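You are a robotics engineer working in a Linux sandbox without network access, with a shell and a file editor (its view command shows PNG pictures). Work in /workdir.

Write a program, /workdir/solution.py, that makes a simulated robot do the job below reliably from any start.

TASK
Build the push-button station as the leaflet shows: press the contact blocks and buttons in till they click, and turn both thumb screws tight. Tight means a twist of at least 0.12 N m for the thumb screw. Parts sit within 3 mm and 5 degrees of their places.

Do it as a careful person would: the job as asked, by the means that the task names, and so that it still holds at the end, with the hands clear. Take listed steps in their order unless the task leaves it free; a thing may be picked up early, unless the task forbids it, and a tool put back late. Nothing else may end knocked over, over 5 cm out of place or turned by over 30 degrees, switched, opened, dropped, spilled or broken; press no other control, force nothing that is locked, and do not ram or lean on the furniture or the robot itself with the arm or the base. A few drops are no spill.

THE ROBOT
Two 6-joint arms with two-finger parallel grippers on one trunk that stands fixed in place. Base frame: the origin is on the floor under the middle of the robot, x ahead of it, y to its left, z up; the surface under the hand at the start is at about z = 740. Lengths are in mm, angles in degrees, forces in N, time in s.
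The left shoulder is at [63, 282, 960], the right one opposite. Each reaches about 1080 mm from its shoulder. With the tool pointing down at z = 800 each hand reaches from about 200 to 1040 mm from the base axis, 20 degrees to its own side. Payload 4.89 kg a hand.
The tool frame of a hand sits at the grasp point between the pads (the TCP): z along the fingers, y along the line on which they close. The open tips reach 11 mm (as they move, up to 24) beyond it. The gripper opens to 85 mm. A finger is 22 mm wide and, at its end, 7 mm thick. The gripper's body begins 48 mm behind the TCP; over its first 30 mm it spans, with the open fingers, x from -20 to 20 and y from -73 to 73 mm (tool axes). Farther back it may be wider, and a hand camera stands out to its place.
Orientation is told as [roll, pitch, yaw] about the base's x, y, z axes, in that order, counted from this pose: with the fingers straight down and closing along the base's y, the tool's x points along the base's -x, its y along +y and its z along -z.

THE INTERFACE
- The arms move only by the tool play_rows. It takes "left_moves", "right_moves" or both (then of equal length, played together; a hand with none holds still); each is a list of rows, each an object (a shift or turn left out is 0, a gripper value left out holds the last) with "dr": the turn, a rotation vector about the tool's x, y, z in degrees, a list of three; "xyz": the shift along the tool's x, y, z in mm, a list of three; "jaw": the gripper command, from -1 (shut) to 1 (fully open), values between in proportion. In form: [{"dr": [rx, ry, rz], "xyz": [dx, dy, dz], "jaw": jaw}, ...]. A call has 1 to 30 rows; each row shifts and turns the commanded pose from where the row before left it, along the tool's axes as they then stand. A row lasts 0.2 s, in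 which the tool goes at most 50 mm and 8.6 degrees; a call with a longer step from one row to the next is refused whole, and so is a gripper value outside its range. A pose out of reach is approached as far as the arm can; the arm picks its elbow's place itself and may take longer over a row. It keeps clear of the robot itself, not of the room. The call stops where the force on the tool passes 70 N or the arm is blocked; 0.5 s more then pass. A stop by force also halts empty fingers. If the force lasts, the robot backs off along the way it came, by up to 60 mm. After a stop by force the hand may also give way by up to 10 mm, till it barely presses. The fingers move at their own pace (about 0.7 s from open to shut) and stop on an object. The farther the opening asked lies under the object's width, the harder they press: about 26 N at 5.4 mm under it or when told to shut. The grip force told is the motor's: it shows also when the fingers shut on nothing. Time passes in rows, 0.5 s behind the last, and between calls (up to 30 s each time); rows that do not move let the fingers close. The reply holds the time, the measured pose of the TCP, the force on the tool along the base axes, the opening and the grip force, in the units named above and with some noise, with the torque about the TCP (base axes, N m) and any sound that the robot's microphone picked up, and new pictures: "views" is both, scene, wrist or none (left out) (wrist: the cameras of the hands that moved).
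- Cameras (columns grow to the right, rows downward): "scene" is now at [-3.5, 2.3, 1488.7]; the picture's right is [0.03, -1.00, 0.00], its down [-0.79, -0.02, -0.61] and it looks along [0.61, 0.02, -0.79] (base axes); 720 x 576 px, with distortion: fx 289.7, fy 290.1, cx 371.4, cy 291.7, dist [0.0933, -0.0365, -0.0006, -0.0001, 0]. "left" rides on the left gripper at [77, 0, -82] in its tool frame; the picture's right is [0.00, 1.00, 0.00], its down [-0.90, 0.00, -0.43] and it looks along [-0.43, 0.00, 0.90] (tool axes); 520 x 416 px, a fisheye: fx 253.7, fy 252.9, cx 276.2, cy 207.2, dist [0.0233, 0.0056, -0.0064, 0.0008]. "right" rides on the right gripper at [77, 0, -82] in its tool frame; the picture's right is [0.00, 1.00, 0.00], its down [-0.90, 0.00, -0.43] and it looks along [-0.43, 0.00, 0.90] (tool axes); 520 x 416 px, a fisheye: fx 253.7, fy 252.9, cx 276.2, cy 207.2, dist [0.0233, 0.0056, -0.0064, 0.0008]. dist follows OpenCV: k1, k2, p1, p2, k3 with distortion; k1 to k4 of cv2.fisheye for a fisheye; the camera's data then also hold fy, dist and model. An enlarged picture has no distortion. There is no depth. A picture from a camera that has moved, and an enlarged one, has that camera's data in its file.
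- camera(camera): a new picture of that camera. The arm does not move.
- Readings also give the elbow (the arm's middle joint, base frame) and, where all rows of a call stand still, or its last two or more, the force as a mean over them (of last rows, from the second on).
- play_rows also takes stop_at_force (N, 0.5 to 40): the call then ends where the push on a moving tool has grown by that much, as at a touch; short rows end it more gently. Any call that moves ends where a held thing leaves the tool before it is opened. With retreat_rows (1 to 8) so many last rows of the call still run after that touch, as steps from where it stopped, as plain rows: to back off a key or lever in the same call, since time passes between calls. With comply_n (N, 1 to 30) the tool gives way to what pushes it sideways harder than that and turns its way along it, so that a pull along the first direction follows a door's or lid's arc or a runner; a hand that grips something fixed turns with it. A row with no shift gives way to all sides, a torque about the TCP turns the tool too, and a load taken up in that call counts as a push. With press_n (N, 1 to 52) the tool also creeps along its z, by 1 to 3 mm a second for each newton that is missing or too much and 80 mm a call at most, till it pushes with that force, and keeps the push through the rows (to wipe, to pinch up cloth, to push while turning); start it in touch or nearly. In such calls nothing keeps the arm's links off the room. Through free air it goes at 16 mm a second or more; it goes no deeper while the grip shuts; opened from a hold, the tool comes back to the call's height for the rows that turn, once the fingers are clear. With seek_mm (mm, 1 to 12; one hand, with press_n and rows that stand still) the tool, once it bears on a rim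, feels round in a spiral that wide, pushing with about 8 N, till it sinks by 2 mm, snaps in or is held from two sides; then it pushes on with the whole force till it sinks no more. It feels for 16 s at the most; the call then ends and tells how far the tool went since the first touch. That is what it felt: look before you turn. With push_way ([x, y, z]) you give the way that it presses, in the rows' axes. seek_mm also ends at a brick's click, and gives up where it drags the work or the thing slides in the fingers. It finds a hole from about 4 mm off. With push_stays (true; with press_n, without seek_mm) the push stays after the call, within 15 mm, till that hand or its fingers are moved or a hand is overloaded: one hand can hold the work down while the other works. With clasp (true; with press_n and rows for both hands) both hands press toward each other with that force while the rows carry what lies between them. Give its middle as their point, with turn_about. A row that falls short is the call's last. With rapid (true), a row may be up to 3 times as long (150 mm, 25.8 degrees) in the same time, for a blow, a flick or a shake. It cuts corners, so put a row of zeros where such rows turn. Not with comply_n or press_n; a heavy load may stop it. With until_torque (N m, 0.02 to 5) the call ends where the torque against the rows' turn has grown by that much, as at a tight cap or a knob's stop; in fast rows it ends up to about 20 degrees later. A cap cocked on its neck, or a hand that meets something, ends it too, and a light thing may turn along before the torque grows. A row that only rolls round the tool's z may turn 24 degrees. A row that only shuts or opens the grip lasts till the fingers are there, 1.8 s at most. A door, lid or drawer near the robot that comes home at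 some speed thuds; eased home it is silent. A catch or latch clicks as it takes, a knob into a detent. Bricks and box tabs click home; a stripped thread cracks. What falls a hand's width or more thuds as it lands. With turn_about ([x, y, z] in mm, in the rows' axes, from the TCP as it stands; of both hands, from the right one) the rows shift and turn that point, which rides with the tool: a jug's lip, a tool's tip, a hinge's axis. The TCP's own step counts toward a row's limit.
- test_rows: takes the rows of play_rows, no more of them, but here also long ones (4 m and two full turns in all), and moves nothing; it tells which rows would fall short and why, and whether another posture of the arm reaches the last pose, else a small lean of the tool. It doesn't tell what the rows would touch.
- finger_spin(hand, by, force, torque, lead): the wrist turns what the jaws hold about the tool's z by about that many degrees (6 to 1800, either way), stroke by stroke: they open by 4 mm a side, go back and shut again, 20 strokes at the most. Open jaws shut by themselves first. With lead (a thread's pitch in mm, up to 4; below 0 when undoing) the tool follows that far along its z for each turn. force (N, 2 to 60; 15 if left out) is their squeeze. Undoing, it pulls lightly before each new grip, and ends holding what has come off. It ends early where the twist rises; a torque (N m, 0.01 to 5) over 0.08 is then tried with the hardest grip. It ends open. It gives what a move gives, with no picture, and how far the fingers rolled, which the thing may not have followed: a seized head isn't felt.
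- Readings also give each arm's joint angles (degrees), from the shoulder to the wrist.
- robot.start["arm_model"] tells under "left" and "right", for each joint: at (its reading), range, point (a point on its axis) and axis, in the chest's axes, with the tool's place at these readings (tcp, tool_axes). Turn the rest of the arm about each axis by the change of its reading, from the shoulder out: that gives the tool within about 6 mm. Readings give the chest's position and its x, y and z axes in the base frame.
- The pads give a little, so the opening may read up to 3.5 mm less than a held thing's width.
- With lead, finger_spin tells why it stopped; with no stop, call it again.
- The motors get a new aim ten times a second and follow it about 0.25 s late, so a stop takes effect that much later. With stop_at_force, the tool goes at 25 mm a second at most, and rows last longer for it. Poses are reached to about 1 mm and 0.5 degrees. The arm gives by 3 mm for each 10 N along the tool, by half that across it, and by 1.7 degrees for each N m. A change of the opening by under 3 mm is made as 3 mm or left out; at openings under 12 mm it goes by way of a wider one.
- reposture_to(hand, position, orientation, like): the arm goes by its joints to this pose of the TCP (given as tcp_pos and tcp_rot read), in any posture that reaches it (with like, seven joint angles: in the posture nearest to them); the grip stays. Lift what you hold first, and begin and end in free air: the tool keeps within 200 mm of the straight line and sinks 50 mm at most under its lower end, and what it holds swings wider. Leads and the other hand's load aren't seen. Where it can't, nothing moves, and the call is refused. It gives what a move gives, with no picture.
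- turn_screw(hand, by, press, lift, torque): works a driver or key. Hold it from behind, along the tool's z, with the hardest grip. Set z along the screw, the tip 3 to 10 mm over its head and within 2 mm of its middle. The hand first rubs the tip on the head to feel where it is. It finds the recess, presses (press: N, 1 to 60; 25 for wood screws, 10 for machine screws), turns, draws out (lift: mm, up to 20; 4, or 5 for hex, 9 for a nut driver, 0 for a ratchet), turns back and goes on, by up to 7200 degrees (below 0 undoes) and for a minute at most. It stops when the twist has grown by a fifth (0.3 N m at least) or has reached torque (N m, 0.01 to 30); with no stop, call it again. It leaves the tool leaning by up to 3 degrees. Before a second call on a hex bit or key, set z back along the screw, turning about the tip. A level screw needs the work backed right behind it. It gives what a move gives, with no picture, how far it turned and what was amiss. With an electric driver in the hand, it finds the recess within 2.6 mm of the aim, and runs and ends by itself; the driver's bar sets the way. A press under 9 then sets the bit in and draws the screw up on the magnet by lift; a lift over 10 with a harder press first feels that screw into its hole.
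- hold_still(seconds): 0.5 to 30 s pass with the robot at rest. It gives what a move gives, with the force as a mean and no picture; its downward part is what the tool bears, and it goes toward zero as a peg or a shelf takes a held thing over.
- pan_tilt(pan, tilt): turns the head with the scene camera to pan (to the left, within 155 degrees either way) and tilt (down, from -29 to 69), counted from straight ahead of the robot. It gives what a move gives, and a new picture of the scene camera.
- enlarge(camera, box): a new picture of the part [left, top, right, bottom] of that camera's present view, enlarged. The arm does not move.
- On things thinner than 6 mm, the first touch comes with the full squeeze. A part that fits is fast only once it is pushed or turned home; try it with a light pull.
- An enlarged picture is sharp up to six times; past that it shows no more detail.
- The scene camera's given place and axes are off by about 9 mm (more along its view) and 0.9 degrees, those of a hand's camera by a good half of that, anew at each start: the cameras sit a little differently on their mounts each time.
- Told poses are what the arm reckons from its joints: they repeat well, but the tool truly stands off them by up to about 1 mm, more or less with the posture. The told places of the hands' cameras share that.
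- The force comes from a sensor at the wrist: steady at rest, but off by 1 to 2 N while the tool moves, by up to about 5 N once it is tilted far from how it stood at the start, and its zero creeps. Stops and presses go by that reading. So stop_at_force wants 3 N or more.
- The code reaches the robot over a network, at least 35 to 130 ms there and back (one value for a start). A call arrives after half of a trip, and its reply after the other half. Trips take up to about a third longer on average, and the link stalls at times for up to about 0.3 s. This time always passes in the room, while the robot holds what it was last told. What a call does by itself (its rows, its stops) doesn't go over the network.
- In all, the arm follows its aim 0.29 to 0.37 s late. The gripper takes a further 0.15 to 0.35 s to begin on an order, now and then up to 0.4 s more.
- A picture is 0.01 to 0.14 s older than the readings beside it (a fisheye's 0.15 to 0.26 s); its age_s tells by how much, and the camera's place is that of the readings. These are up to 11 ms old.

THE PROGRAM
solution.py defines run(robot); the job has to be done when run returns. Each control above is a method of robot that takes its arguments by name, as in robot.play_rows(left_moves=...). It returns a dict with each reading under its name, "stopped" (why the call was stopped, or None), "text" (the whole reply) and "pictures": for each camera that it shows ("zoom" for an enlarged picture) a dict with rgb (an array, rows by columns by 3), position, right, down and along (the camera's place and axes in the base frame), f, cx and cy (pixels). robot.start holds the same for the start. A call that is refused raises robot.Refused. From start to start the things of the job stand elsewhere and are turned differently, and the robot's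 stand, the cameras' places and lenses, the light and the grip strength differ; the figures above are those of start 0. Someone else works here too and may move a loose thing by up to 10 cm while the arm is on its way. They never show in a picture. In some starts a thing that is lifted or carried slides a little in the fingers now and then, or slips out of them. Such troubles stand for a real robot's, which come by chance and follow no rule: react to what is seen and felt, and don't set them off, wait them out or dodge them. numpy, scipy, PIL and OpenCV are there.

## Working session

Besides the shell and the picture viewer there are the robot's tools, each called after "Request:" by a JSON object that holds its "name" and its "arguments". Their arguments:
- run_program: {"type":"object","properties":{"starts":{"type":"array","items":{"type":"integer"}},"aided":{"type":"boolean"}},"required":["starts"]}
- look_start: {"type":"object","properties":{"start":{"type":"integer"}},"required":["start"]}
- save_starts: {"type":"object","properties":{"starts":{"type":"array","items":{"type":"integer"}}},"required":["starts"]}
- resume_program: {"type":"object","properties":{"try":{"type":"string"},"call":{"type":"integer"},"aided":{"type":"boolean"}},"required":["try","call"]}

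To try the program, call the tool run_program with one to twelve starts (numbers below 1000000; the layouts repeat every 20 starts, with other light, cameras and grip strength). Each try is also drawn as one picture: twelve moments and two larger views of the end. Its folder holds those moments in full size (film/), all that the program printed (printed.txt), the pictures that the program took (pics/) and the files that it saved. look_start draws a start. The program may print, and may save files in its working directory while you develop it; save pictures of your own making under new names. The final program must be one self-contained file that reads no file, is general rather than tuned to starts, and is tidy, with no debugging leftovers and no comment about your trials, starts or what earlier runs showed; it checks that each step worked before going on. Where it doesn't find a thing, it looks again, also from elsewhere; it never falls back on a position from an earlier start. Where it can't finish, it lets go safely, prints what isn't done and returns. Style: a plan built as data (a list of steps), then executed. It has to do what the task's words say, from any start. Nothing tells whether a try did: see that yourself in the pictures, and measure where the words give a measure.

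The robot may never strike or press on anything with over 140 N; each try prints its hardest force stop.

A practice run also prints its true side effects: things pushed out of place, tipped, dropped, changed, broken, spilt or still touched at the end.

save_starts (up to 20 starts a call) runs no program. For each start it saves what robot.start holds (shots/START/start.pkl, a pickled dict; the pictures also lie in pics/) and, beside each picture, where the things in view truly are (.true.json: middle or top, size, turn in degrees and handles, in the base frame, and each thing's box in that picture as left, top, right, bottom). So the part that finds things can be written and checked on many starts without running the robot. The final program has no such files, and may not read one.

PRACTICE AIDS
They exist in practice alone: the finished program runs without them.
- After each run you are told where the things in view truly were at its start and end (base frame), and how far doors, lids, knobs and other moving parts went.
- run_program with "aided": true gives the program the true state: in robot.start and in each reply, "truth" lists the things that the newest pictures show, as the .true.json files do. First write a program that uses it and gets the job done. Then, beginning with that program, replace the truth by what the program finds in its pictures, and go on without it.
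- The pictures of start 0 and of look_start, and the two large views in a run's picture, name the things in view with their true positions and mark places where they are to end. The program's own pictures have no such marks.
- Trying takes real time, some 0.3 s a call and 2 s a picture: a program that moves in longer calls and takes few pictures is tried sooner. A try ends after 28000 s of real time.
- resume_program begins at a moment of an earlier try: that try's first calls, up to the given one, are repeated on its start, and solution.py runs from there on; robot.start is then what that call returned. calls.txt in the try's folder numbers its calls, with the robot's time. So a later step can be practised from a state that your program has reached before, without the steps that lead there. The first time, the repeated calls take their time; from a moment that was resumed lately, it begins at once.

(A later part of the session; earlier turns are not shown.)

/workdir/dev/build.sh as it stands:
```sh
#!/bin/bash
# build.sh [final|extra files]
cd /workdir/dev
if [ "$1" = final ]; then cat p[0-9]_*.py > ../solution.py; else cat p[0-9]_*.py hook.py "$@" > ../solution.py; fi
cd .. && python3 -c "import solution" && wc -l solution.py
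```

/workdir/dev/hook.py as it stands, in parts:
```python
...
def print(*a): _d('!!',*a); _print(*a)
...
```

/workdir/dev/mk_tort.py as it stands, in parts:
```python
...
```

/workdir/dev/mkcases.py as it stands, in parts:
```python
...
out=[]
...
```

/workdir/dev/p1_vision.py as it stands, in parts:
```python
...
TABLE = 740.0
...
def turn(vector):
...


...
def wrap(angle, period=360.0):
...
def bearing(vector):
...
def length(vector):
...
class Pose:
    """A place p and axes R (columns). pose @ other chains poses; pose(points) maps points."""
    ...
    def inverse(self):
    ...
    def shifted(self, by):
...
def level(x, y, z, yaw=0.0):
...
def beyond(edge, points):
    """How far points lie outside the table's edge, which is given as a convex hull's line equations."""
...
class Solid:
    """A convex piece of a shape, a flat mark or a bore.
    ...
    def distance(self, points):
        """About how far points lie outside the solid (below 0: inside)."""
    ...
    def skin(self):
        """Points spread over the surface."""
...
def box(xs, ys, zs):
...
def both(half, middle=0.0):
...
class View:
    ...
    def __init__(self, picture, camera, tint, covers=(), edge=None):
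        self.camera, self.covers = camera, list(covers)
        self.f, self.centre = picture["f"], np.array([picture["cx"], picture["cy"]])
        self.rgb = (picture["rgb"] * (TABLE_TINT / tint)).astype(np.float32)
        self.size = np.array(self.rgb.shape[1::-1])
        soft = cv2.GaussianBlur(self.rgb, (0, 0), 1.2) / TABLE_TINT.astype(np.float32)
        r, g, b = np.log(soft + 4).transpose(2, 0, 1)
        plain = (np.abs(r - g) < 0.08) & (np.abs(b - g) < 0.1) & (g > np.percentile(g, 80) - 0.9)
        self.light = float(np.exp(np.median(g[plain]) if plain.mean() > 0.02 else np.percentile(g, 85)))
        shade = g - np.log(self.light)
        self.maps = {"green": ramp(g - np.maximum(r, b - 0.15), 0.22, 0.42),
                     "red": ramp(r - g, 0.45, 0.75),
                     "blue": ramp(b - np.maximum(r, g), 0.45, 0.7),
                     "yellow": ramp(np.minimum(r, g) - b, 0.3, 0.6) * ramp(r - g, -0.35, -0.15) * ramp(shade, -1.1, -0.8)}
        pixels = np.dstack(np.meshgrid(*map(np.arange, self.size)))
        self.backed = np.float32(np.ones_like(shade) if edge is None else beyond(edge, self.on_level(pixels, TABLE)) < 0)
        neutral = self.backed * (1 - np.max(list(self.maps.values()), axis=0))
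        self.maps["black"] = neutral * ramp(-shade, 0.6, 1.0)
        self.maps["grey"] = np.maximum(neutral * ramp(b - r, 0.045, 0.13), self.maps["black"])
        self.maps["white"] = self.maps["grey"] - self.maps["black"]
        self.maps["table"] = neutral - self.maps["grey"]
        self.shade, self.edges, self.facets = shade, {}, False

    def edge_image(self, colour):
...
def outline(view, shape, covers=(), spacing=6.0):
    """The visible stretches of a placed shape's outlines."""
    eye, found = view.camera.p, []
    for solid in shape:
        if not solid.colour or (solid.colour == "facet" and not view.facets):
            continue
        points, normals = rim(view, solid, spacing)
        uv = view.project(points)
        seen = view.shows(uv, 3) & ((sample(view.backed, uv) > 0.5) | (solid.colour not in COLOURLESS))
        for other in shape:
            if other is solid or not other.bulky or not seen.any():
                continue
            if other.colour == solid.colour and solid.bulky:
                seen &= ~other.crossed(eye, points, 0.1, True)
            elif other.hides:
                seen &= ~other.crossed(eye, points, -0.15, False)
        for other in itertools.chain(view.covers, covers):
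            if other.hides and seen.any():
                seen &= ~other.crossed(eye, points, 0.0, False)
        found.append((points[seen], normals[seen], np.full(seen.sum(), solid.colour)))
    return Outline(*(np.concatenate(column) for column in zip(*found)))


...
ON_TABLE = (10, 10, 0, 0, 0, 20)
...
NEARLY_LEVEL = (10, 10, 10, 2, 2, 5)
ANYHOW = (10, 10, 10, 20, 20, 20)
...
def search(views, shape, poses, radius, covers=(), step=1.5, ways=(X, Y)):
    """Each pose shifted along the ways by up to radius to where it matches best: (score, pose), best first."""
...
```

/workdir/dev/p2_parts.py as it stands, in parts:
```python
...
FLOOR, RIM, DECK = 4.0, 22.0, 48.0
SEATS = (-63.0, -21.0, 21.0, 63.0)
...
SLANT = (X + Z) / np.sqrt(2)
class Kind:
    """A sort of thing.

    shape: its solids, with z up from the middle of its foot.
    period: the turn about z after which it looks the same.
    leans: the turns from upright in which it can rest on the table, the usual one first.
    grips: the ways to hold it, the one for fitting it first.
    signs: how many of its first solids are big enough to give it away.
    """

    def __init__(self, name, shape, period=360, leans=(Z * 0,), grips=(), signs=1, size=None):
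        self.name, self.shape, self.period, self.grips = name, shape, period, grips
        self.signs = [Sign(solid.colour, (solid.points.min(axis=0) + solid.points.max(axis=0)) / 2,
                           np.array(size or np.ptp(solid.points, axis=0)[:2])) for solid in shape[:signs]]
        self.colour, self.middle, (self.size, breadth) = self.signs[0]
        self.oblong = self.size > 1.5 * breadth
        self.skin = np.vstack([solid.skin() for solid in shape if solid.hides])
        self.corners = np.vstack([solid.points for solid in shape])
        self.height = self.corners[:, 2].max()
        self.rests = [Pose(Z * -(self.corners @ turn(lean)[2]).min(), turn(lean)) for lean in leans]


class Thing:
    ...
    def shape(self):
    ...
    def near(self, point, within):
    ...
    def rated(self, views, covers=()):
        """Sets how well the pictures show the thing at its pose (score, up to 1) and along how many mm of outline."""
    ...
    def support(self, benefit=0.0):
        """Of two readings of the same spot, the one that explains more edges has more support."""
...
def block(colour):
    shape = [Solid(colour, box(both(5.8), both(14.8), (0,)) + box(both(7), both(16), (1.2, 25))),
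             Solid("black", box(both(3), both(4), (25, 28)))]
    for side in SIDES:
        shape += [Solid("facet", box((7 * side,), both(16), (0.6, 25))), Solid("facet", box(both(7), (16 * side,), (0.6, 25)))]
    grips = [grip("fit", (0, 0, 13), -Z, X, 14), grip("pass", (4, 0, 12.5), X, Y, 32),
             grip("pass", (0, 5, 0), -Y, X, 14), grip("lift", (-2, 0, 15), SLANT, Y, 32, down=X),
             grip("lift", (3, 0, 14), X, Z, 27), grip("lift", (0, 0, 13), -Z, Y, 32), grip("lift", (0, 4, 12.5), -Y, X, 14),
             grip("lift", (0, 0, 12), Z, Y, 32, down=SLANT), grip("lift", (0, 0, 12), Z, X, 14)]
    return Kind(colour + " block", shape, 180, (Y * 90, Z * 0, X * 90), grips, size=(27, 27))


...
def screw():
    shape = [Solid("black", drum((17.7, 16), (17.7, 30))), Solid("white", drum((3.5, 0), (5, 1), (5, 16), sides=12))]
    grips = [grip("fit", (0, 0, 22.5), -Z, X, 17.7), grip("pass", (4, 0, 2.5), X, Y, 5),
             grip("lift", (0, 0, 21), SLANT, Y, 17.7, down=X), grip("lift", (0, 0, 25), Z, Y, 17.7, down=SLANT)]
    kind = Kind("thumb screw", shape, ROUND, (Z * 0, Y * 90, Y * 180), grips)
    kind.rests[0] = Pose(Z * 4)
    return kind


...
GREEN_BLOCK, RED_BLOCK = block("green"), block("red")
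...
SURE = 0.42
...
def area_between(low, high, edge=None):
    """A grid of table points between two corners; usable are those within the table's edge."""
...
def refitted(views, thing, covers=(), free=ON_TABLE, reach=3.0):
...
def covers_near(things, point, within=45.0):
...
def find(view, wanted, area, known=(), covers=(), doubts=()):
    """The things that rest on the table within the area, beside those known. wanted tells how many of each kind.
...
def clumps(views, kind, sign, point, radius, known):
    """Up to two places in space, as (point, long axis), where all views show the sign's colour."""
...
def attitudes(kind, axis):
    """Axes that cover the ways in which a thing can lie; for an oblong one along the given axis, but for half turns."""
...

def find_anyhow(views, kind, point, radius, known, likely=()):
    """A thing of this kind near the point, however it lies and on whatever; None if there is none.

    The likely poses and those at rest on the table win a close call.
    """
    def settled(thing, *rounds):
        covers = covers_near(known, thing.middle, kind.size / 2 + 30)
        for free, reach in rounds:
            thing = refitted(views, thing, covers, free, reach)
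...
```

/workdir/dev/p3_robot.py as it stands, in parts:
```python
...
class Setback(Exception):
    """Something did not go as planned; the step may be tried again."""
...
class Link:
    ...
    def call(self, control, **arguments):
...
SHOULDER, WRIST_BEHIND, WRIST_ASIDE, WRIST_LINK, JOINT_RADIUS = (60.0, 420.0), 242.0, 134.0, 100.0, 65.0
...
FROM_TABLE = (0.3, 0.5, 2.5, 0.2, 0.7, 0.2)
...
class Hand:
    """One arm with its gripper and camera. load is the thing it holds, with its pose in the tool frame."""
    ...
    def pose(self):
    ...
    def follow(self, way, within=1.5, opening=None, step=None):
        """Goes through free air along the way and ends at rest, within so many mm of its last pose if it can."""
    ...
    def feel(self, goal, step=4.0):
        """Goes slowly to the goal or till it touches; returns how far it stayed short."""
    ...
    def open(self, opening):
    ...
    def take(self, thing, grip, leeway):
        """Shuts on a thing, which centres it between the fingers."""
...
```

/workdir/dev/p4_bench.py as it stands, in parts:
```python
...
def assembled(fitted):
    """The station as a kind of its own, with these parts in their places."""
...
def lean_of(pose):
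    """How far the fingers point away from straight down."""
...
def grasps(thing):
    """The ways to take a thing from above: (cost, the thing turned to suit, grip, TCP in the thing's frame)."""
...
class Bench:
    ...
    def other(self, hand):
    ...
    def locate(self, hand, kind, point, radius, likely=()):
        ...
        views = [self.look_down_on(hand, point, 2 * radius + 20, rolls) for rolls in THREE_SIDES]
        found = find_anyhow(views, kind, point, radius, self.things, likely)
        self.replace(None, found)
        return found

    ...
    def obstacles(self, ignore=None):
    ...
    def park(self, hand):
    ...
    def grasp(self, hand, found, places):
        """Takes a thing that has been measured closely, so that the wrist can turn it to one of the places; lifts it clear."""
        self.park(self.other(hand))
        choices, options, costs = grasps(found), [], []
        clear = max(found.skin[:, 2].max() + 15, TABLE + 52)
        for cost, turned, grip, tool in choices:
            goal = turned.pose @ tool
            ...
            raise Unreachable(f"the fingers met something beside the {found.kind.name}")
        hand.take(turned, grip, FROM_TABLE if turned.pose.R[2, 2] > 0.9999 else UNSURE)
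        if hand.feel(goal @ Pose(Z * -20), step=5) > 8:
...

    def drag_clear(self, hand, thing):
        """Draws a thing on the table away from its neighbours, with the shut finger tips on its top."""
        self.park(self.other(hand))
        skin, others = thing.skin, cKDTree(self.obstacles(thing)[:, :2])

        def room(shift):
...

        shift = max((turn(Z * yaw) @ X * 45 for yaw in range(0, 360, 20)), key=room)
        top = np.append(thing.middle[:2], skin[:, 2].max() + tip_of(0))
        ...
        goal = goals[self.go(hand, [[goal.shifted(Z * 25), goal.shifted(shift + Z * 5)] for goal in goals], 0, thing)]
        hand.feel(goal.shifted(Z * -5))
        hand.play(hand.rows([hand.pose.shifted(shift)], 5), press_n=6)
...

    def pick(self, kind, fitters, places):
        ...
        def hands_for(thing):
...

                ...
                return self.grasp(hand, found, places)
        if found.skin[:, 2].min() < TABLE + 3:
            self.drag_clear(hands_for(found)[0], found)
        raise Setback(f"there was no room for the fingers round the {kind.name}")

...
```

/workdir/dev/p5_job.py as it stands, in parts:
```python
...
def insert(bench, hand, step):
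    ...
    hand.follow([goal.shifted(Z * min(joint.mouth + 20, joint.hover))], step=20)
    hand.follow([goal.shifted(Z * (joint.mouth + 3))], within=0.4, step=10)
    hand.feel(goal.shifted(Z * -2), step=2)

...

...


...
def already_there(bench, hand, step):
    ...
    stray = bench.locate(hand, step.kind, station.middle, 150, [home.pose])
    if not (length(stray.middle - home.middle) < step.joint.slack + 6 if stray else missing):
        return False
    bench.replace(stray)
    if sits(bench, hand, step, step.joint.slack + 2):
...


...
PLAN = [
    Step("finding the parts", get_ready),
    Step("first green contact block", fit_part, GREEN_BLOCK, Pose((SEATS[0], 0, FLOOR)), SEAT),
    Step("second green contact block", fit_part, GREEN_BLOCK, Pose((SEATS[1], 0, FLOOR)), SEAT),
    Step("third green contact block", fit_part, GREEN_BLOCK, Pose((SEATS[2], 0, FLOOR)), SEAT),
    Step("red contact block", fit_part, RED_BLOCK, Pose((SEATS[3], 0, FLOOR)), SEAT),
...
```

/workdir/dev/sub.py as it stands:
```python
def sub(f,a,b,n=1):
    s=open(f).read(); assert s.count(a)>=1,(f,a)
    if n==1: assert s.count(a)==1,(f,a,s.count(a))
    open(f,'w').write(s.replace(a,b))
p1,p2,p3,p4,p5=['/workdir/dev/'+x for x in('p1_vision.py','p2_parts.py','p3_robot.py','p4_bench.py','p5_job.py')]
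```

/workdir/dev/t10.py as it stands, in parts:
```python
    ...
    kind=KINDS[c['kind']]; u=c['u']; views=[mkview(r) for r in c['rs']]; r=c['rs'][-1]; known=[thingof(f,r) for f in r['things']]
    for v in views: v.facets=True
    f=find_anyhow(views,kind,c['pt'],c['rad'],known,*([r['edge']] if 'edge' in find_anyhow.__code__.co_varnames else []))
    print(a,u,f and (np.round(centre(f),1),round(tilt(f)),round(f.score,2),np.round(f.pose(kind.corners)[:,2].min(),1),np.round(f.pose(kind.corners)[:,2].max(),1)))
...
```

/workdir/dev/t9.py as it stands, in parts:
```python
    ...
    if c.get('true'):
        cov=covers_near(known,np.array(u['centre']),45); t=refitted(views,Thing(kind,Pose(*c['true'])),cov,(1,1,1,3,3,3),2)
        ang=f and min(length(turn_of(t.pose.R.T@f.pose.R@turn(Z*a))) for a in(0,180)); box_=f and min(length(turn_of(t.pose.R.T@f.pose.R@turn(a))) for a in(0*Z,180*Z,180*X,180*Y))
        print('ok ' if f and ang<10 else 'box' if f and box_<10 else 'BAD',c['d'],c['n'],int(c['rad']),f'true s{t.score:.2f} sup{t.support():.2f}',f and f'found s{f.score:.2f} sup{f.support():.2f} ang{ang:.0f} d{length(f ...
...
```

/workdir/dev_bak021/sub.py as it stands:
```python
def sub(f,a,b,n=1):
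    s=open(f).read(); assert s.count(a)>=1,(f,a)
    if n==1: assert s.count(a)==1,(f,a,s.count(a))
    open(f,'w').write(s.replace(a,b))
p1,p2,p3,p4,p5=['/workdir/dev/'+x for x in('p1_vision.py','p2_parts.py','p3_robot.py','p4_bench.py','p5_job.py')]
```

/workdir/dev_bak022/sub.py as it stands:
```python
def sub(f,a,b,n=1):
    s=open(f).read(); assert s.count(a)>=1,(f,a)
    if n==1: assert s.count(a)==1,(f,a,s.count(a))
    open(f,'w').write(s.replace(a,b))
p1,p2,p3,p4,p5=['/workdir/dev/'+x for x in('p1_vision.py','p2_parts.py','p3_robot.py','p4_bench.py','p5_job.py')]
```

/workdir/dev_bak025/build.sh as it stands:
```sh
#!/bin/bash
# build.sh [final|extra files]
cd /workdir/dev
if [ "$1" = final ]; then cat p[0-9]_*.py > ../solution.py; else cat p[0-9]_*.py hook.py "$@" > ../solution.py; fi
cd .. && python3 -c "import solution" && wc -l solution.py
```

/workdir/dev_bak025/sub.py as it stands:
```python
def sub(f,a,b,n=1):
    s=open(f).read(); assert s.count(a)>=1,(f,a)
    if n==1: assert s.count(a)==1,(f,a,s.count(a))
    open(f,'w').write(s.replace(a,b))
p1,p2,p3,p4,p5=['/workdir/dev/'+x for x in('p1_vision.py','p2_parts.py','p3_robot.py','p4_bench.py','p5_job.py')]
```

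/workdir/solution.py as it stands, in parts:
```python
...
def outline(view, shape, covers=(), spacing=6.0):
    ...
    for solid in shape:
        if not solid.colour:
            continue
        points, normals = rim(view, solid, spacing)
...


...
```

View /workdir/pics/m.png

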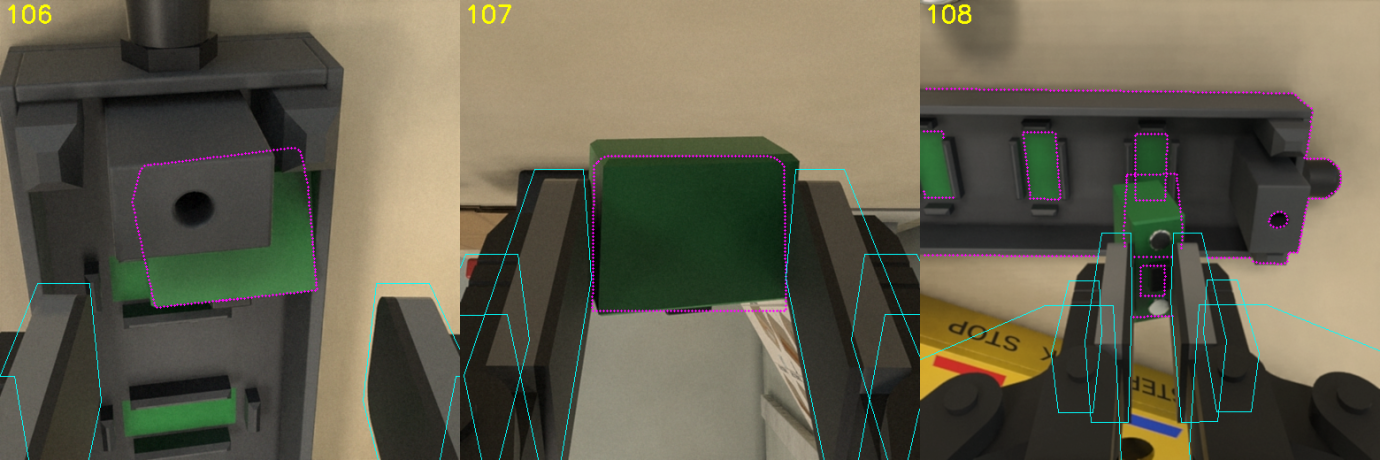

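```bash
cd /workdir && python3 - <<'E'
import glob,re,collections,numpy as np
S=collections.defaultdict(list)
for d in sorted(glob.glob('runs/02[2345]*')):
    L=open(d+'/dbg.txt').read().split('\n'); kind=None
    for i,l in enumerate(L):
        m=re.search(r' take  -> None \w+ (.*?) (fit|pass|lift)[\d.]+ ([\d.]+)',l)
        if m: kind=(m[1],m[2]); op=m[3]
        m=re.search(r'v(\d+) check_load .* s([-\d.]+) err(\[.*\]) truetilt (\d+) vs (\d+)',l)
        if m:
            nxt=next((x for x in L[i+1:] if '!!' in x or 'FITTED' in x or ' take ' in x),'')
            res='ok' if ('FITTED' in nxt or ' take ' in nxt) else nxt.split(': ')[-1][-22:]
            S[kind].append((float(m[2]),d[5:],m[1],m[3],m[4],m[5],res,op))
for k,v in S.items():
    s=np.array([x[0] for x in v]); print(k,len(v),np.percentile(s,[0,5,25,50]).round(2))
    for x in sorted(v):
        if x[0]<0.45 or (x[6]!='ok' and 'hand' not in x[6]): print('    ',x)
E
```

```text
('green block', 'pass') 102 [0.39 0.49 0.53 0.74]
     (0.39, '025_start7', '84', '[-2.7, -1.2, -0.0]', '135', '45', 'ok', '31.9')
     (0.93, '025_start0', '29', '[-4.3, -0.4, -0.3]', '176', '51', 'ead of the green block', '32.8')
     (0.96, '025_start0', '30', '[-4.0, -0.2, -0.2]', '174', '51', 'ead of the green block', '32.8')
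     (0.98, '025_start0', '28', '[-3.8, 0.6, 0.7]', '178', '55', 'ead of the green block', '32.8')
('green block', 'fit') 78 [0.22 0.49 0.64 0.73]
     (0.22, '025_start5', '108', '[-0.2, 0.7, -7.9]', '15', '0', 'and does not get there', '12.0')
     (0.44, '023_start19', '12', '[-0.1, -0.3, 0.2]', '1', '1', 'ok', '14.0')
     (0.51, '023_start6', '43', '[2.3, 0.3, -2.4]', '3', '1', 'en block did not go in', '13.9')
     (0.52, '023_start6', '41', '[2.0, 0.3, -2.7]', '2', '1', 'en block did not go in', '13.9')
     (0.55, '023_start6', '39', '[0.9, -0.6, -3.3]', '3', '0', 'en block did not go in', '13.9')
     (0.63, '025_start7', '87', '[1.0, -0.0, -3.3]', '180', '0', 'en block did not go in', '14.1')
     (0.63, '025_start7', '89', '[0.4, 0.6, -3.1]', '180', '0', 'en block did not go in', '14.1')
     (0.64, '025_start7', '85', '[1.1, -0.4, -2.2]', '180', '0', 'en block did not go in', '14.1')
     (0.73, '023_start16', '17', '[-0.6, 0.2, 0.5]', '1', '0', 'n block has been moved', '14.1')
     (0.76, '022_start14', '17', '[-0.2, 0.4, 0.0]', '1', '0', 'ead of the green block', '14.1')
('red block', 'pass') 30 [0.45 0.48 0.56 0.86]
('red block', 'fit') 24 [0.44 0.48 0.59 0.64]
     (0.44, '022_start19', '27', '[-0.3, -0.4, 0.2]', '1', '0', 'ok', '14.0')
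     (0.66, '023_start10', '51', '[-0.5, -0.3, 0.8]', '1', '0', 'ed block did not go in', '14.0')
('lid', 'fit') 48 [0.38 0.4  0.53 0.55]
     (0.38, '024_start1', '92', '[0.5, -0.1, 1.7]', '180', '0', 'the lid did not go in', '58.0')
     (0.39, '024_start1', '52', '[0.7, 0.1, 1.8]', '180', '0', 'the lid did not go in', '58.0')
     (0.4, '024_start1', '62', '[-0.1, 0.0, 2.2]', '180', '0', 'the lid did not go in', '58.0')
     (0.4, '024_start1', '82', '[1.1, 0.4, 1.9]', '180', '0', 'the lid did not go in', '58.0')
     (0.42, '024_start1', '72', '[0.3, -0.4, 2.3]', '180', '0', 'the lid did not go in', '58.0')
     (0.51, '022_start18', '89', '[0.1, -0.6, 2.5]', '0', '0', ' not where it was seen', '58.0')
     (0.53, '022_start18', '109', '[-0.8, -1.1, 1.2]', '1', '0', ' not where it was seen', '58.0')
     (0.53, '022_start18', '119', '[-0.5, -0.6, 2.2]', '0', '0', ' not where it was seen', '58.0')
     (0.53, '022_start18', '129', '[0.0, -0.2, 1.0]', '0', '0', ' not where it was seen', '58.0')
     (0.53, '022_start18', '149', '[0.2, -0.4, 1.7]', '0', '0', ' not where it was seen', '58.0')
     (0.53, '022_start18', '49', '[-0.4, -0.7, 1.8]', '1', '0', ' not where it was seen', '58.0')
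     (0.53, '022_start18', '59', '[-0.6, -0.6, 1.2]', '0', '0', ' not where it was seen', '58.0')
     (0.54, '022_start18', '139', '[-1.1, -0.4, 1.2]', '0', '0', ' not where it was seen', '58.0')
     (0.54, '022_start18', '39', '[0.9, 0.3, 1.9]', '0', '0', ' not where it was seen', '58.0')
     (0.54, '022_start18', '69', '[-0.8, -1.0, 1.2]', '0', '0', ' not where it was seen', '58.0')
     (0.54, '022_start18', '79', '[-0.3, -0.9, 1.5]', '0', '0', ' not where it was seen', '58.0')
     (0.54, '022_start18', '99', '[-0.9, -1.0, 1.6]', '0', '0', ' not where it was seen', '58.0')
     (0.58, '024_start8', '52', '[-0.5, -0.9, 1.4]', '1', '0', ' The station is built.', '58.0')
('thumb screw', 'fit') 42 [0.47 0.58 0.64 0.67]
     (0.58, '023_start7', '142', '[-0.3, -0.3, -0.4]', '0', '0', 'mb screw did not go in', '17.7')
     (0.6, '022_start19', '42', '[0.2, 0.1, -0.7]', '1', '0', 'rew does not sit right', '18.0')
     (0.67, '023_start7', '127', '[-0.4, -0.2, 0.4]', '1', '0', 'mb screw did not go in', '18.1')
     (0.67, '025_start13', '242', '[-0.6, 0.6, -0.7]', '2', '10', 'mb screw did not go in', '17.6')
     (0.7, '025_start13', '246', '[-1.4, 0.4, -0.6]', '9', '0', 'mb screw did not go in', '17.6')
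     (0.71, '023_start7', '129', '[-0.2, 0.7, 0.8]', '0', '2', ' not where it was seen', '18.1')
     (0.72, '025_start13', '244', '[-1.4, 0.6, -0.9]', '9', '1', 'mb screw did not go in', '17.6')
('green button', 'fit') 20 [0.6  0.67 0.74 0.76]
('blue button', 'fit') 19 [0.69 0.7  0.72 0.76]
('white button', 'fit') 18 [0.35 0.45 0.57 0.64]
     (0.35, '022_start4', '59', '[-1.7, 0.3, -0.0]', '1', '0', 'ok', '24.8')
('mushroom button', 'fit') 22 [0.68 0.75 0.77 0.8 ]
     (0.68, '022_start0', '93', '[-1.7, 0.6, -0.2]', '0', '0', ' The station is built.', '40.0')
     (0.75, '022_start6', '60', '[-0.6, 0.7, 0.4]', '1', '1', ' The station is built.', '39.6')
     (0.76, '022_start14', '68', '[-0.4, 0.2, -0.9]', '0', '0', ' The station is built.', '39.5')
     (0.77, '022_start12', '60', '[-1.3, -0.3, 0.6]', '0', '0', ' The station is built.', '39.6')
     (0.77, '022_start4', '63', '[-1.3, 0.0, -0.4]', '0', '0', ' The station is built.', '39.6')
     (0.77, '023_start19', '75', '[-0.0, 0.7, -0.5]', '0', '0', ' The station is built.', '39.5')
     (0.78, '023_start6', '128', '[-0.6, 0.8, 1.1]', '1', '0', ' The station is built.', '39.3')
     (0.79, '022_start13', '60', '[0.3, 0.6, 0.7]', '0', '0', ' The station is built.', '40.0')
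     (0.79, '022_start5', '69', '[-0.6, 0.4, 0.3]', '0', '0', ' The station is built.', '39.6')
     (0.79, '022_start7', '60', '[0.6, -0.3, 0.2]', '0', '0', ' The station is built.', '39.5')
     (0.79, '023_start16', '90', '[-0.2, -0.4, -0.3]', '0', '0', ' The station is built.', '39.5')
     (0.8, '023_start18', '93', '[-0.9, -0.8, -0.6]', '0', '0', ' The station is built.', '39.6')
     (0.81, '023_start7', '171', '[-4.9, 2.7, 3.3]', '16', '19', 'm button did not go in', '40.1')
     (0.81, '023_start7', '182', '[-1.2, 0.4, 0.3]', '1', '0', ' The station is built.', '39.5')
     (0.82, '023_start9', '60', '[-0.5, 0.5, 0.0]', '0', '0', ' The station is built.', '39.7')
     (0.84, '023_start2', '179', '[-0.4, -0.5, 0.7]', '1', '0', ' The station is built.', '39.9')
     (0.85, '023_start11', '121', '[-0.0, 0.8, -1.0]', '2', '0', ' The station is built.', '39.6')
     (0.87, '023_start7', '173', '[-3.1, 2.5, 0.3]', '18', '1', 'm button did not go in', '40.1')
     (0.9, '023_start7', '175', '[-1.5, 2.0, 0.9]', '16', '0', 'm button did not go in', '40.1')
('blue button', 'pass') 4 [0.71 0.72 0.76 0.8 ]
('mushroom button', 'pass') 6 [0.6  0.61 0.65 0.74]
('white button', 'pass') 3 [0.4  0.42 0.5  0.61]
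     (0.4, '025_start14', '80', '[0.7, 0.3, -1.2]', '44', '45', 'ok', '29.6')
('green button', 'pass') 5 [0.75 0.77 0.83 0.84]
('thumb screw', 'pass') 1 [0. 0. 0. 0.]
     (0.0, '025_start13', '225', '[-0.8, 0.3, 0.3]', '45', '45', 'ok', '4.3')
```

```bash
cd /workdir && python3 - <<'E'
exec(open('dev/sub.py').read())
sub(p1,'''        self.shade, self.edges, self.facets = shade, {}, False
''','''        self.shade, self.edges = shade, {}
''')
sub(p1,'''        if not solid.colour or (solid.colour == "facet" and not view.facets):
''','''        if not solid.colour:
''')
sub(p2,'''    for side in SIDES:
        shape += [Solid("facet", box((7 * side,), both(16), (0.6, 25))), Solid("facet", box(both(7), (16 * side,), (0.6, 25)))]
''','''    facets = [Solid("facet", box(xs, ys, (0.6, 24.6)))
              for side in SIDES for xs, ys in (([7 * side], both(16)), (both(7), [16 * side]))]
''')
sub(p2,'''grips, size=(27, 27))''','''grips, size=(27, 27), facets=facets)''')
sub(p2,'''    signs: how many of its first solids are big enough to give it away.
''','''    signs: how many of its first solids are big enough to give it away.
    facets: flat faces whose edges show from near by as steps in the shading.
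''')
sub(p2,'''signs=1, size=None):
        self.name, self.shape, self.period, self.grips = name, shape, period, grips
''','''signs=1, size=None, facets=()):
        self.name, self.shape, self.period, self.grips, self.facets = name, shape, period, grips, facets
''')
s=open(p2).read(); i=s.index('def find_anyhow')
s=s[:i]+'''def find_anyhow(views, kind, point, radius, known, edge, likely=()):
    """A thing of this kind near the point, however it lies and on whatever; None if there is none.

    The likely poses and those at rest on the table win a close call.
    """
    def covers(point):
        return covers_near(known, point, kind.size / 2 + 30)

    def settled(pose, *rounds):
        thing = Thing(faceted, pose)
        for free, reach in rounds:
            thing = refitted(views, thing, covers(thing.middle), free, reach)
        return thing

    def possible(thing):
        gaps = [min(solid.distance(thing.shape[0].points).min() + 5, solid.distance(thing.middle[None])[0])
                for solid in covers_near(known, thing.middle)]
        gaps += [thing.pose(kind.corners)[:, 2].min() - TABLE + 5, -12 - beyond(edge, thing.middle)]
        return thing.score > SURE and min(gaps) > 0

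    faceted, step = copy.copy(kind), 4 if kind.oblong else 2.5
    faceted.shape = [*kind.shape, *kind.facets]
    area = area_between(point[:2] - radius, point[:2] + radius, edge)
    matches = [(settled(thing.pose, (ON_TABLE, 3)), 0.06) for view in views for thing in find(view, [kind], area, known)]
    matches += [(settled(pose, (NEARLY_LEVEL, 4), (NEARLY_LEVEL, 2)), 0.06) for pose in likely]
    for sign in kind.signs:
        for middle, axis in clumps(views, kind, sign, point, radius, known):
            poses = [Pose(middle, axes) @ Pose(-sign.middle) for axes in attitudes(kind, axis)]
            poses = [pose for _, pose in search(views, kind.shape, poses, 3 * step, (), step, (X, Y, Z))]
            poses = search(views, faceted.shape, poses[:60 + len(poses) // 15], 2 * step, covers(middle), step, (X, Y, Z))
            matches += [(settled(pose, (ANYHOW, 1.5 * step), (ANYHOW, 2)), 0) for _, pose in poses[:8]]
    if matches and (kind.oblong or kind.facets):
        best = max(matches, key=lambda entry: entry[0].score)[0]
        twins = [Pose(best.middle, best.pose.R @ turn(180 * axis)) @ Pose(-kind.middle) for axis in (X, Y, Z)]
        matches += [(settled(pose, (ANYHOW, 2)), 0) for pose in twins]
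    matches = [(thing.support(benefit), thing) for thing, benefit in matches if possible(thing)]
    if not matches:
        return None
    best = max(matches, key=lambda entry: entry[0])[1]
    return Thing(kind, best.pose).rated(views, covers(best.middle))
'''
open(p2,'w').write(s)
sub(p4,'radius, self.things, likely)','radius, self.things, self.edge, likely)')
sub('dev/t9.py','''    for v in views: v.facets=True
''','''    fk=copy.copy(kind); fk.shape=[*kind.shape,*kind.facets]
''')
sub('dev/t9.py','t=refitted(views,Thing(kind,Pose','t=refitted(views,Thing(fk,Pose')
sub('dev/t9.py','''        ang=f and''','''        f=f and Thing(fk,f.pose).rated(views,cov)
        ang=f and''')
sub('dev/t9.py',"*([r['edge']] if 'edge' in find_anyhow.__code__.co_varnames else [])","r['edge'] if r.get('edge') is not None else np.array([[-1,0,280.]])")
sub('dev/t10.py',"*([r['edge']] if 'edge' in find_anyhow.__code__.co_varnames else [])","r['edge'] if r.get('edge') is not None else np.array([[-1,0,280.]])")
E
export OMP_NUM_THREADS=1 OPENBLAS_NUM_THREADS=1; (python3 dev/t9.py block 0/2 > /tmp/a.txt 2>&1 & python3 dev/t9.py block 1/2 > /tmp/b.txt 2>&1; wait); cat /tmp/a.txt /tmp/b.txt
```

```text
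ok  022_start0 15 150 true s0.79 sup7.50 found s0.79 sup7.42 ang1 d0.3 25s
ok  025_start0 23 150 true s0.83 sup8.99 found s0.84 sup9.14 ang4 d0.5 24s
ok  025_start0 40 150 true s0.76 sup7.36 found s0.72 sup6.32 ang1 d4.2 22s
ok  025_start0 59 150 true s0.73 sup6.34 found s0.73 sup6.38 ang0 d0.2 30s
ok  025_start0 68 150 true s0.81 sup8.59 found s0.81 sup8.51 ang1 d0.3 26s
ok  025_start0 77 150 true s0.81 sup8.52 found s0.82 sup8.67 ang3 d0.4 26s
ok  025_start0 86 150 true s0.79 sup7.40 found s0.80 sup7.49 ang2 d0.1 29s
ok  025_start0 95 150 true s0.80 sup7.61 found s0.79 sup7.50 ang1 d0.1 32s
ok  025_start5 15 150 true s0.72 sup7.00 found s0.75 sup7.41 ang6 d0.5 22s
BAD 025_start5 37 150 true s0.74 sup7.33 found s0.71 sup6.95 ang163 d0.5 21s
BAD 025_start5 53 150 true s0.62 sup5.10 found s0.66 sup6.01 ang20 d0.9 20s
ok  025_start5 77 150 true s0.59 sup4.61 found s0.65 sup5.68 ang6 d0.8 22s
box 025_start5 102 150 true s0.67 sup5.81 found s0.66 sup6.00 ang177 d1.1 24s
ok  025_start7 15 150 true s0.84 sup8.91 found s0.82 sup8.84 ang3 d0.2 21s
ok  025_start7 43 150 true s0.64 sup5.06 found s0.64 sup5.06 ang0 d0.2 11s
BAD 025_start7 51 150 true s0.68 sup6.39 found s0.76 sup7.58 ang139 d1.0 12s
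ok  025_start7 119 150 true s0.73 sup7.01 found s0.73 sup7.05 ang1 d0.2 24s
ok  025_start7 191 150 true s0.72 sup6.76 found s0.72 sup6.79 ang1 d0.2 24s
ok  022_start0 18 48 true s0.82 sup7.86 found s0.82 sup7.83 ang0 d0.8 30s
ok  025_start0 26 48 true s0.86 sup9.72 found s0.86 sup9.71 ang0 d0.4 15s
box 025_start0 43 48 true s0.75 sup6.86 found s0.77 sup7.07 ang180 d1.1 21s
box 025_start0 62 48 true s0.76 sup7.08 found s0.79 sup7.57 ang178 d2.0 38s
ok  025_start0 71 48 true s0.87 sup9.34 found s0.86 sup9.19 ang1 d0.7 33s
ok  025_start0 80 48 true s0.84 sup9.07 found s0.85 sup9.23 ang5 d1.3 28s
ok  025_start0 89 48 true s0.87 sup8.62 found s0.89 sup9.06 ang7 d0.6 35s
ok  025_start0 98 48 true s0.87 sup8.62 found s0.88 sup9.16 ang6 d0.3 28s
ok  025_start5 18 48 true s0.77 sup7.60 found s0.81 sup8.10 ang4 d0.4 24s
BAD 025_start5 40 48 true s0.71 sup6.54 found s0.77 sup7.30 ang23 d1.7 22s
BAD 025_start5 56 48 true s0.71 sup6.58 found s0.73 sup6.90 ang10 d2.2 23s
BAD 025_start5 80 48 true s0.68 sup5.97 found s0.73 sup6.75 ang12 d1.2 26s
BAD 025_start5 105 48 true s0.69 sup5.86 found s0.74 sup6.51 ang156 d2.0 24s
ok  025_start7 18 48 true s0.89 sup9.95 found s0.89 sup10.04 ang1 d0.2 23s
ok  025_start7 46 48 true s0.69 sup5.66 found s0.67 sup5.48 ang1 d0.3 13s
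BAD 025_start7 54 48 true s0.66 sup5.61 found s0.81 sup8.30 ang42 d0.5 24s
box 025_start7 125 48 true s0.68 sup5.98 found s0.68 sup5.92 ang177 d1.1 26s
ok  025_start7 197 48 true s0.69 sup6.21 found s0.69 sup6.22 ang4 d0.3 28s
```

```bash
cd /workdir && cat > dev/t11.py <<'E'
# how much room the best grasp has for blocks dropped in the base
import sys; exec(open('/workdir/dev/lib.py').read())
h=Hand.__new__(Hand); h.sign=1; h.shoulder=np.array(SHOULDER); h.load=None
g=np.random.default_rng(0); steps=[s for s in PLAN if s.kind]; res=[]
while len(res)<70:
    k=g.integers(0,4); st=Thing(assembled([(s.kind,s.place) for s in steps[:k]]),level(520,50,TABLE,90))
    sol=[s for s in st.shape if s.hides]+[Solid(None,st.pose(box(both(115),both(29),(0,FLOOR))))]+[Solid(None,st.pose(box((112.7*e,115*e),both(29),(0,RIM)))) for e in SIDES]
    rest=[Y*90,Y*90,Y*90,X*90,Z*0,Y*180][g.integers(6)]
    R=turn(Z*(g.integers(4)*90+g.normal(0,15)))@turn(np.append(g.normal(0,10,2),0))@turn(rest)
    p=st.pose((g.uniform(SEATS[k]-30,SEATS[k]+40),g.uniform(-15,15),0))
    def hit(z):
        t=Thing(GREEN_BLOCK,Pose(p+Z*z,R)@Pose(-GREEN_BLOCK.middle)); sk=t.skin
        return min(s.distance(sk).min() for s in sol)<0 or t.shape[0].distance(st.skin).min()<0
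    z=next(z for z in np.arange(60,0,-1.0) if hit(z))+1
    t=Thing(GREEN_BLOCK,Pose(p+Z*z,R)@Pose(-GREEN_BLOCK.middle))
    if t.skin[:,2].min()>TABLE+10: continue
    pts=st.skin[np.linalg.norm(st.skin-t.middle,axis=1)<90]; row=[]
    for extra in (9,5):
        best=(-99,)
        for cost,tu,gr,tool in grasps(t):
            goal=tu.pose@tool; r=min(h.room(goal@Pose(Z*-b),pts,gr.width+extra) for b in (0,15))
            if r>best[0]: best=(r,gr.width,round(lean_of(goal)))
            if r>3: break
        row.append(best)
    res.append([r[0] for r in row])
    if row[0][0]<0: print(k,rest,np.round(st.pose.inverse()(t.middle)),round(wrap(bearing(R[:,1])-90,180)),[(round(r[0],1),*r[1:]) for r in row])
res=np.array(res); print((res>0).mean(axis=0),(res>-1.5).mean(axis=0))
E
time python3 dev/t11.py
```

```text
2 [ 0. 90.  0.] [12. -2. 17.] 79 [(np.float64(-1.0), 27, 15), (np.float64(0.3), 27, 15)]
3 [0. 0. 0.] [84.  6. 19.] -87 [(np.float64(-0.6), 32, 7), (np.float64(-1.1), 32, 7)]
2 [ 0. 90.  0.] [ 9. -8. 18.] 17 [(np.float64(-0.2), 27, 12), (np.float64(-0.1), 27, 12)]
3 [ 0. 90.  0.] [47.  1. 17.] -6 [(np.float64(-0.7), 27, 7), (np.float64(1.3), 27, 26)]
3 [ 0. 90.  0.] [65.  0. 19.] 11 [(np.float64(-1.2), 32, 32), (np.float64(0.3), 27, 28)]
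3 [ 0. 90.  0.] [49. -4. 17.] -77 [(np.float64(-3.3), 32, 23), (np.float64(-2.6), 32, 24)]
1 [ 0. 90.  0.] [-29.   0.  19.] 12 [(np.float64(-1.3), 32, 47), (np.float64(-0.4), 32, 47)]
0 [ 0. 90.  0.] [-76.   7.  16.] 80 [(np.float64(-2.4), 32, 8), (np.float64(-3.3), 32, 8)]
[0.88571429 0.91428571] [0.97142857 0.97142857]
real	0m9.294s
user	0m9.352s
sys	0m0.088s
```

```bash
cd /workdir && grep -h -E "take  -> None [a-z]+ thumb screw" runs/02[2345]*/dbg.txt | awk '{print $9}' | sort | uniq -c; for d in runs/023*; do grep -H -A3 "thumb screw slipped" $d/dbg.txt | grep -E "survey|locate" | cut -c1-200 | sed 's/dbg.txt//'; done | head -20; grep -h -E "take  -> None [a-z]+ [a-z]+ button" runs/02[2345]*/dbg.txt | awk '{print $9}' | sort | uniq -c; cat dev/x_drop.py
```

```text
     44 fit17.7
     73 lift17.7
      1 pass5
     74 fit25
     26 fit39.5
     22 lift22
      2 lift30
     19 pass30
# dev only: the program itself opens its fingers now and then, to practise the recovery
DROP_P=0.25; DROP_SEED=1
_take0,_play0=Hand.take,Hand.play; _rng={}
def _take(self,*a):
    _take0(self,*a)
    g=_rng.setdefault('g',np.random.default_rng([DROP_SEED,int(abs(self.link.robot.start['left_tcp_pos'][0])*10)]))
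    self._drop=self.link.readings['clock']+g.uniform(2,10) if g.random()<DROP_P else None
def _play(self,rows,**o):
    if self.load and getattr(self,'_drop',None) and not o and len(rows)>2:
        k=max(int((self._drop-self.link.readings['clock'])/0.2),0)
        if k<len(rows):
            self._drop=None; rows=[dict(r) for r in rows[:k+3]]; rows[k]['jaw']=min((self.opening+8)/42.5-1,1)
            rows=rows+[{},{},{}]
            for first in range(0,len(rows),30): self.link.call('play_rows',**{self.side+'_moves':rows[first:first+30]})
            _d('PRACTICE DROP',self.load.kind.name,self.grip.use,np.round(self.held.middle))
            return _play0(self,[{'jaw':-1.0}])
    return _play0(self,rows,**o)
Hand.take,Hand.play=_take,_play
_print=lambda *a: None if a and ':' in str(a[0]) and not str(a[0]).startswith('Not') else __import__('builtins').print(*a)
```

```bash
cd /workdir && grep -H "PRACTICE DROP" runs/023*/dbg.txt | awk '{print $5,$6}' | sort | uniq -c; grep -H -A6 -E "screw slipped" runs/02[123]*/dbg.txt | grep -E "survey|locate" | cut -c6-190 | sed 's/dbg.txt//;s/thumb screw/screw/g' | head -24
```

```text
      5 blue button
     22 green block
      6 lid fit
      5 mushroom button
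      9 red block
      1 white button
021_start12/-1448 v127 survey  -> None <screw t0 [564.2, 55.5, 767.0] y2.1 s0.68> clutter 3716 MISSING ['screw stand'] (1.1s)
021_start12/-1467 v130 locate  right screw [633.4, -257.1, 775.0] 150 -> None  (3.2s)
021_start12/-1490 v133 locate  left screw [564.2, 55.5, 767.0] 43.85 -> <screw t10 [579.2, 57.0, 746.4] y-177.7 s0.87> true screw err[1.5, 0.5, -16.5] tilt 180 
021_start12/-1640 v146 survey  -> None <screw t0 [619.1, -124.3, 767.0] y0.4 s0.55> clutter 3712 MISSING ['screw stand'] 
021_start12/-1656 v149 locate  right screw [632.1, -256.8, 775.0] 150 -> None  (2.8s)
021_start12/-1674 v152 locate  right screw [560.0, -200.0, 760.0] 130 -> <screw t90 [634.5, -131.2, 748.8] y128.2 s0.70> true screw err[4.4, -8.5, -6.1] tilt 18
021_start12/-1691 v155 locate  right screw [634.5, -131.2, 748.8] 43.85 -> <screw t6 [635.1, -130.0, 749.4] y114.4 s0.77> true screw err[-0.1, -1.8, -13.6] tilt
021_start13/-391 v40 survey  -> None <screw t90 [686.7, 278.8, 748.8] y-72.9 s0.63> clutter 2696  
021_start13/-408 v43 locate  right screw [601.4, 42.1, 775.0] 150 -> None  
021_start13/-430 v46 locate  left screw [686.7, 278.8, 748.8] 43.85 -> <screw t90 [685.8, 276.1, 748.8] y-74.1 s0.76> true screw err[0.6, 0.8, -0.1] tilt 90 (2.
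021_start13/-566 v59 survey  -> None <screw t0 [468.9, 150.1, 767.0] y0.2 s0.60> clutter 2704  
021_start13/-584 v62 locate  right screw [601.4, 42.1, 775.0] 150 -> <screw t90 [482.6, 149.1, 748.8] y-27.4 s0.83> true screw err[-4.5, 10.7, -0.1] tilt 90 (3.
021_start13/-606 v65 locate  left screw [482.6, 149.1, 748.8] 43.85 -> <screw t90 [483.2, 149.6, 748.8] y71.6 s0.81> true screw err[0.7, 0.0, -0.1] tilt 90 (2.7
021_start13/-628 v67 survey  -> None <screw t0 [646.5, -535.5, 767.0] y-1.3 s0.48> clutter 2696  
021_start13/-646 v70 locate  right screw [601.4, 42.1, 775.0] 150 -> None  
021_start13/-667 v73 locate  left screw [633.1, 355.6, 767.0] 43.85 -> <screw t0 [631.2, 350.8, 767.0] y-2.9 s0.92> true screw err[0.2, 0.8, 0.0] tilt 0 (2.6s)
021_start6/-606 v46 survey  -> None <screw t0 [631.6, -68.5, 767.0] y4.9 s0.67> clutter 224  
021_start6/-623 v49 locate  right screw [698.1, -280.7, 775.0] 150 -> None  
021_start6/-638 v52 locate  right screw [631.6, -68.5, 767.0] 43.85 -> <screw t1 [648.2, -69.7, 747.1] y15.5 s0.68> true screw err[-0.7, 1.3, -15.9] tilt 180 (1
```

```bash
cd /workdir && python3 - <<'E'
exec(open('dev/sub.py').read())
sub(p2,'''             grip("lift", (0, 0, 21), SLANT, Y, 17.7, down=X), grip("lift", (0, 0, 25), Z, Y, 17.7, down=SLANT)]''','''             grip("lift", (0, 0, 21), SLANT, Y, 17.7, down=X)]''')
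sub(p4,'''        """Draws a thing on the table away from its neighbours, with the shut finger tips on its top."""
        self.park(self.other(hand))
        skin, others = thing.skin, cKDTree(self.obstacles(thing)[:, :2])
''','''        """Draws a thing away from its neighbours, with the shut finger tips on its top."""
        self.park(self.other(hand))
        skin, points = thing.skin, self.obstacles(thing)
        others = cKDTree(points[points[:, 2] > skin[:, 2].min() + 5, :2])
        distance = 12 if self.station.near(thing.middle, 15) else 45
''')
sub(p4,'turn(Z * yaw) @ X * 45 for','turn(Z * yaw) @ X * distance for')
sub(p4,'hand.feel(goal.shifted(Z * -5))','hand.feel(goal.shifted(Z * -12))')
sub(p4,'''        if found.skin[:, 2].min() < TABLE + 3:
            self.drag_clear(hands_for(found)[0], found)
''','''        self.drag_clear(hands_for(found)[0], found)
''')
sub(p4,'''        """Takes a thing that has been measured closely, so that the wrist can turn it to one of the places; lifts it clear."""
''','''        """Takes a thing that has been measured closely, so that the wrist can turn it to one of the places; lifts it clear.

        A block's plunger hardly shows in the dark base, so a block from there is only lifted out.
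        """
''')
sub(p4,'''        hand.take(turned, grip, FROM_TABLE''','''        if found.kind.facets and self.station.near(found.middle, 20):
            grip = grip._replace(use="lift")
        hand.take(turned, grip, FROM_TABLE''')
sub(p5,'''    hand.follow([goal.shifted(Z * (joint.mouth + 3))], within=0.4, step=10)
''','''    if hand.feel(goal.shifted(Z * (joint.mouth + 3))) > 3:
        raise Setback(f"the {step.kind.name} met something on its way in")
    hand.follow([goal.shifted(Z * (joint.mouth + 3))], within=0.4, step=10)
''')
sub(p5,'''    if not (length(stray.middle - home.middle) < step.joint.slack + 6 if stray else missing):
        return False
''','''    upright = stray and stray.pose.R[2, 2] > 0.9
    if not (upright and length(stray.middle - home.middle) < step.joint.slack + 6 if stray else missing):
        return False
''')
E
grep -n "upright" dev/p5_job.py
grep -h "v8[5-9]\|v9[0-9]\|v1[0-9][0-9]" runs/025_start7/dbg.txt | grep -E "locate|!!|PRACT|take|set_down|drag|FITTED|feel|test" | grep -v " 150 \[\[" | sed -e 's/ -> None//' -e 's/green block/gb/g' -e 's/green contact block/g/' -e 's/  */ /g' -e 's/, /,/g' -e 's/true contact block//' | cut -c1-150 | sed -n '/v106/,$p' | head -40
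```

```text
188:    upright = stray and stray.pose.R[2, 2] > 0.9
189:    if not (upright and length(stray.middle - home.middle) < step.joint.slack + 6 if stray else missing):
1264 v106 feel -> 0.38 [0.3 0.2 0.2] 
1265 v106 take right red block fit14 14.1 mid[0.3,0.0,24.8] pitch-0.3 lean46 
1278 v106 PRACTICE DROP red block [34. 25. 0.]
1280 v106 !! red contact block: the red block slipped out of the right hand
1323 v113 locate left red block [519.7,103.5,747.0] 48.50 -> <red block t90 [520.0,103.3,747.0] y-150.3 s0.95>  err[-0.3,-0.5,0.0] tilt 90 (9.0s)
1340 v114 feel -> 1.71 [-0. -0.4 -1.7] 
1341 v114 take left red block pass32 31.9 mid[0.2,0.0,17.7] pitch-89.9 lean0 
1343 v114 feel -> 1.24 [-0.3 0.9 0.7] 
1358 v115 feel -> 1.00 [-1. -0.2 -0.1] 
1360 v115 take right red block fit14 14.1 mid[-1.1,0.0,24.9] pitch0.3 lean45 
1373 v115 PRACTICE DROP red block [22. -9. 0.]
1376 v115 !! red contact block: the red block slipped out of the right hand
1445 v125 locate left red block [400.2,193.5,758.0] 48.50 -> <red block t134 [400.6,193.9,758.0] y162.2 s0.85>  err[-0.4,-0.8,-0.1] tilt 90 (22.7s)
1477 v126 feel -> 6.74 [-2.2 0.7 6.3] 
1482 v126 test right hand would fall short: row 10,11,12 (row 10: the arm would meet the other arm; short by 10.0 mm and 1.0 degrees; another posture 
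1492 v127 feel -> 7.13 [-2.6 1.2 6.5] 
1493 v127 !! red contact block: there was no room for the fingers round the red block
1558 v137 locate left red block [400.4,193.0,756.6] 48.50 -> <red block t133 [401.2,193.7,758.6] y-17.8 s0.86>  err[2.2,-1.6,0.6] tilt 90 (19.0s)
1586 v138 feel -> 6.24 [ 2.3 -0.6 5.8] 
1601 v139 feel -> 6.49 [ 2.5 -0.7 6. ] 
1602 v139 !! red contact block: there was no room for the fingers round the red block
1663 v149 locate left red block [400.7,193.5,760.3] 48.50 -> <red block t137 [400.8,194.2,757.9] y162.2 s0.86>  err[-0.2,-0.5,-0.2] tilt 90 (20.2s)
1663 v149 test left hand would fall short: row 9,10,11 (row 9: the arm would meet the robot's body; short by 51.0 mm and 0.0 degrees; no clear posture
1692 v150 feel -> 5.72 [-2.1 1.3 5.2] 
1698 v150 test right hand would fall short: row 12,13,14,15 (row 12: the arm would meet the other arm; short by 10.0 mm and 2.0 degrees; no clear post
1698 v150 test right hand would fall short: row 10,11,12,13 (row 10: the arm would meet the other arm; short by 36.0 mm and 3.0 degrees; no clear post
1710 v151 feel -> 6.05 [-3.3 0.5 5.1] 
1711 v151 !! red contact block: there was no room for the fingers round the red block
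1777 v161 locate left red block [400.8,193.2,759.6] 48.50 -> <red block t137 [400.8,193.8,757.0] y162.3 s0.87>  err[1.8,-1.5,-1.1] tilt 90 (18.6s)
1804 v162 feel -> 5.15 [-0.2 -0.6 5.1] 
1818 v163 feel -> 5.62 [ 0.2 -0.3 5.6] 
1820 v163 !! red contact block: there was no room for the fingers round the red block
1891 v173 locate left red block [400.6,193.8,759.1] 48.50 -> <red block t138 [400.5,194.0,758.6] y161.8 s0.85>  err[-0.5,-0.7,0.5] tilt 90 (21.9s)
1924 v174 test right hand would fall short: row 10,11,12,13 (row 10: the arm would meet the other arm; short by 34.0 mm and 3.0 degrees; another postu
1934 v175 feel -> 6.66 [-3.1 1.1 5.8] 
1935 v175 !! red contact block: there was no room for the fingers round the red block
1998 v185 locate left red block [400.8,193.1,760.0] 48.50 -> <red block t137 [400.9,193.9,756.9] y162.4 s0.88>  err[1.9,-1.4,-1.2] tilt 90 (21.1s)
2029 v186 feel -> 5.85 [ 0.1 -0. 5.8] 
2043 v187 feel -> 7.19 [ 0.3 -0.7 7.1] 
2056 v187 feel -> 0.83 [ 0.8 0.2 -0.1] 
```

```bash
cd /workdir && python3 dev/mk_tort.py 2 A:0,5,7,8,12,15,19 C:2,9,13,16,18 && dev/build.sh x_tort.py x_var.py
```

```text
0,5,7,8,12,15,19,2,9,13,16,18
1792 solution.py
```

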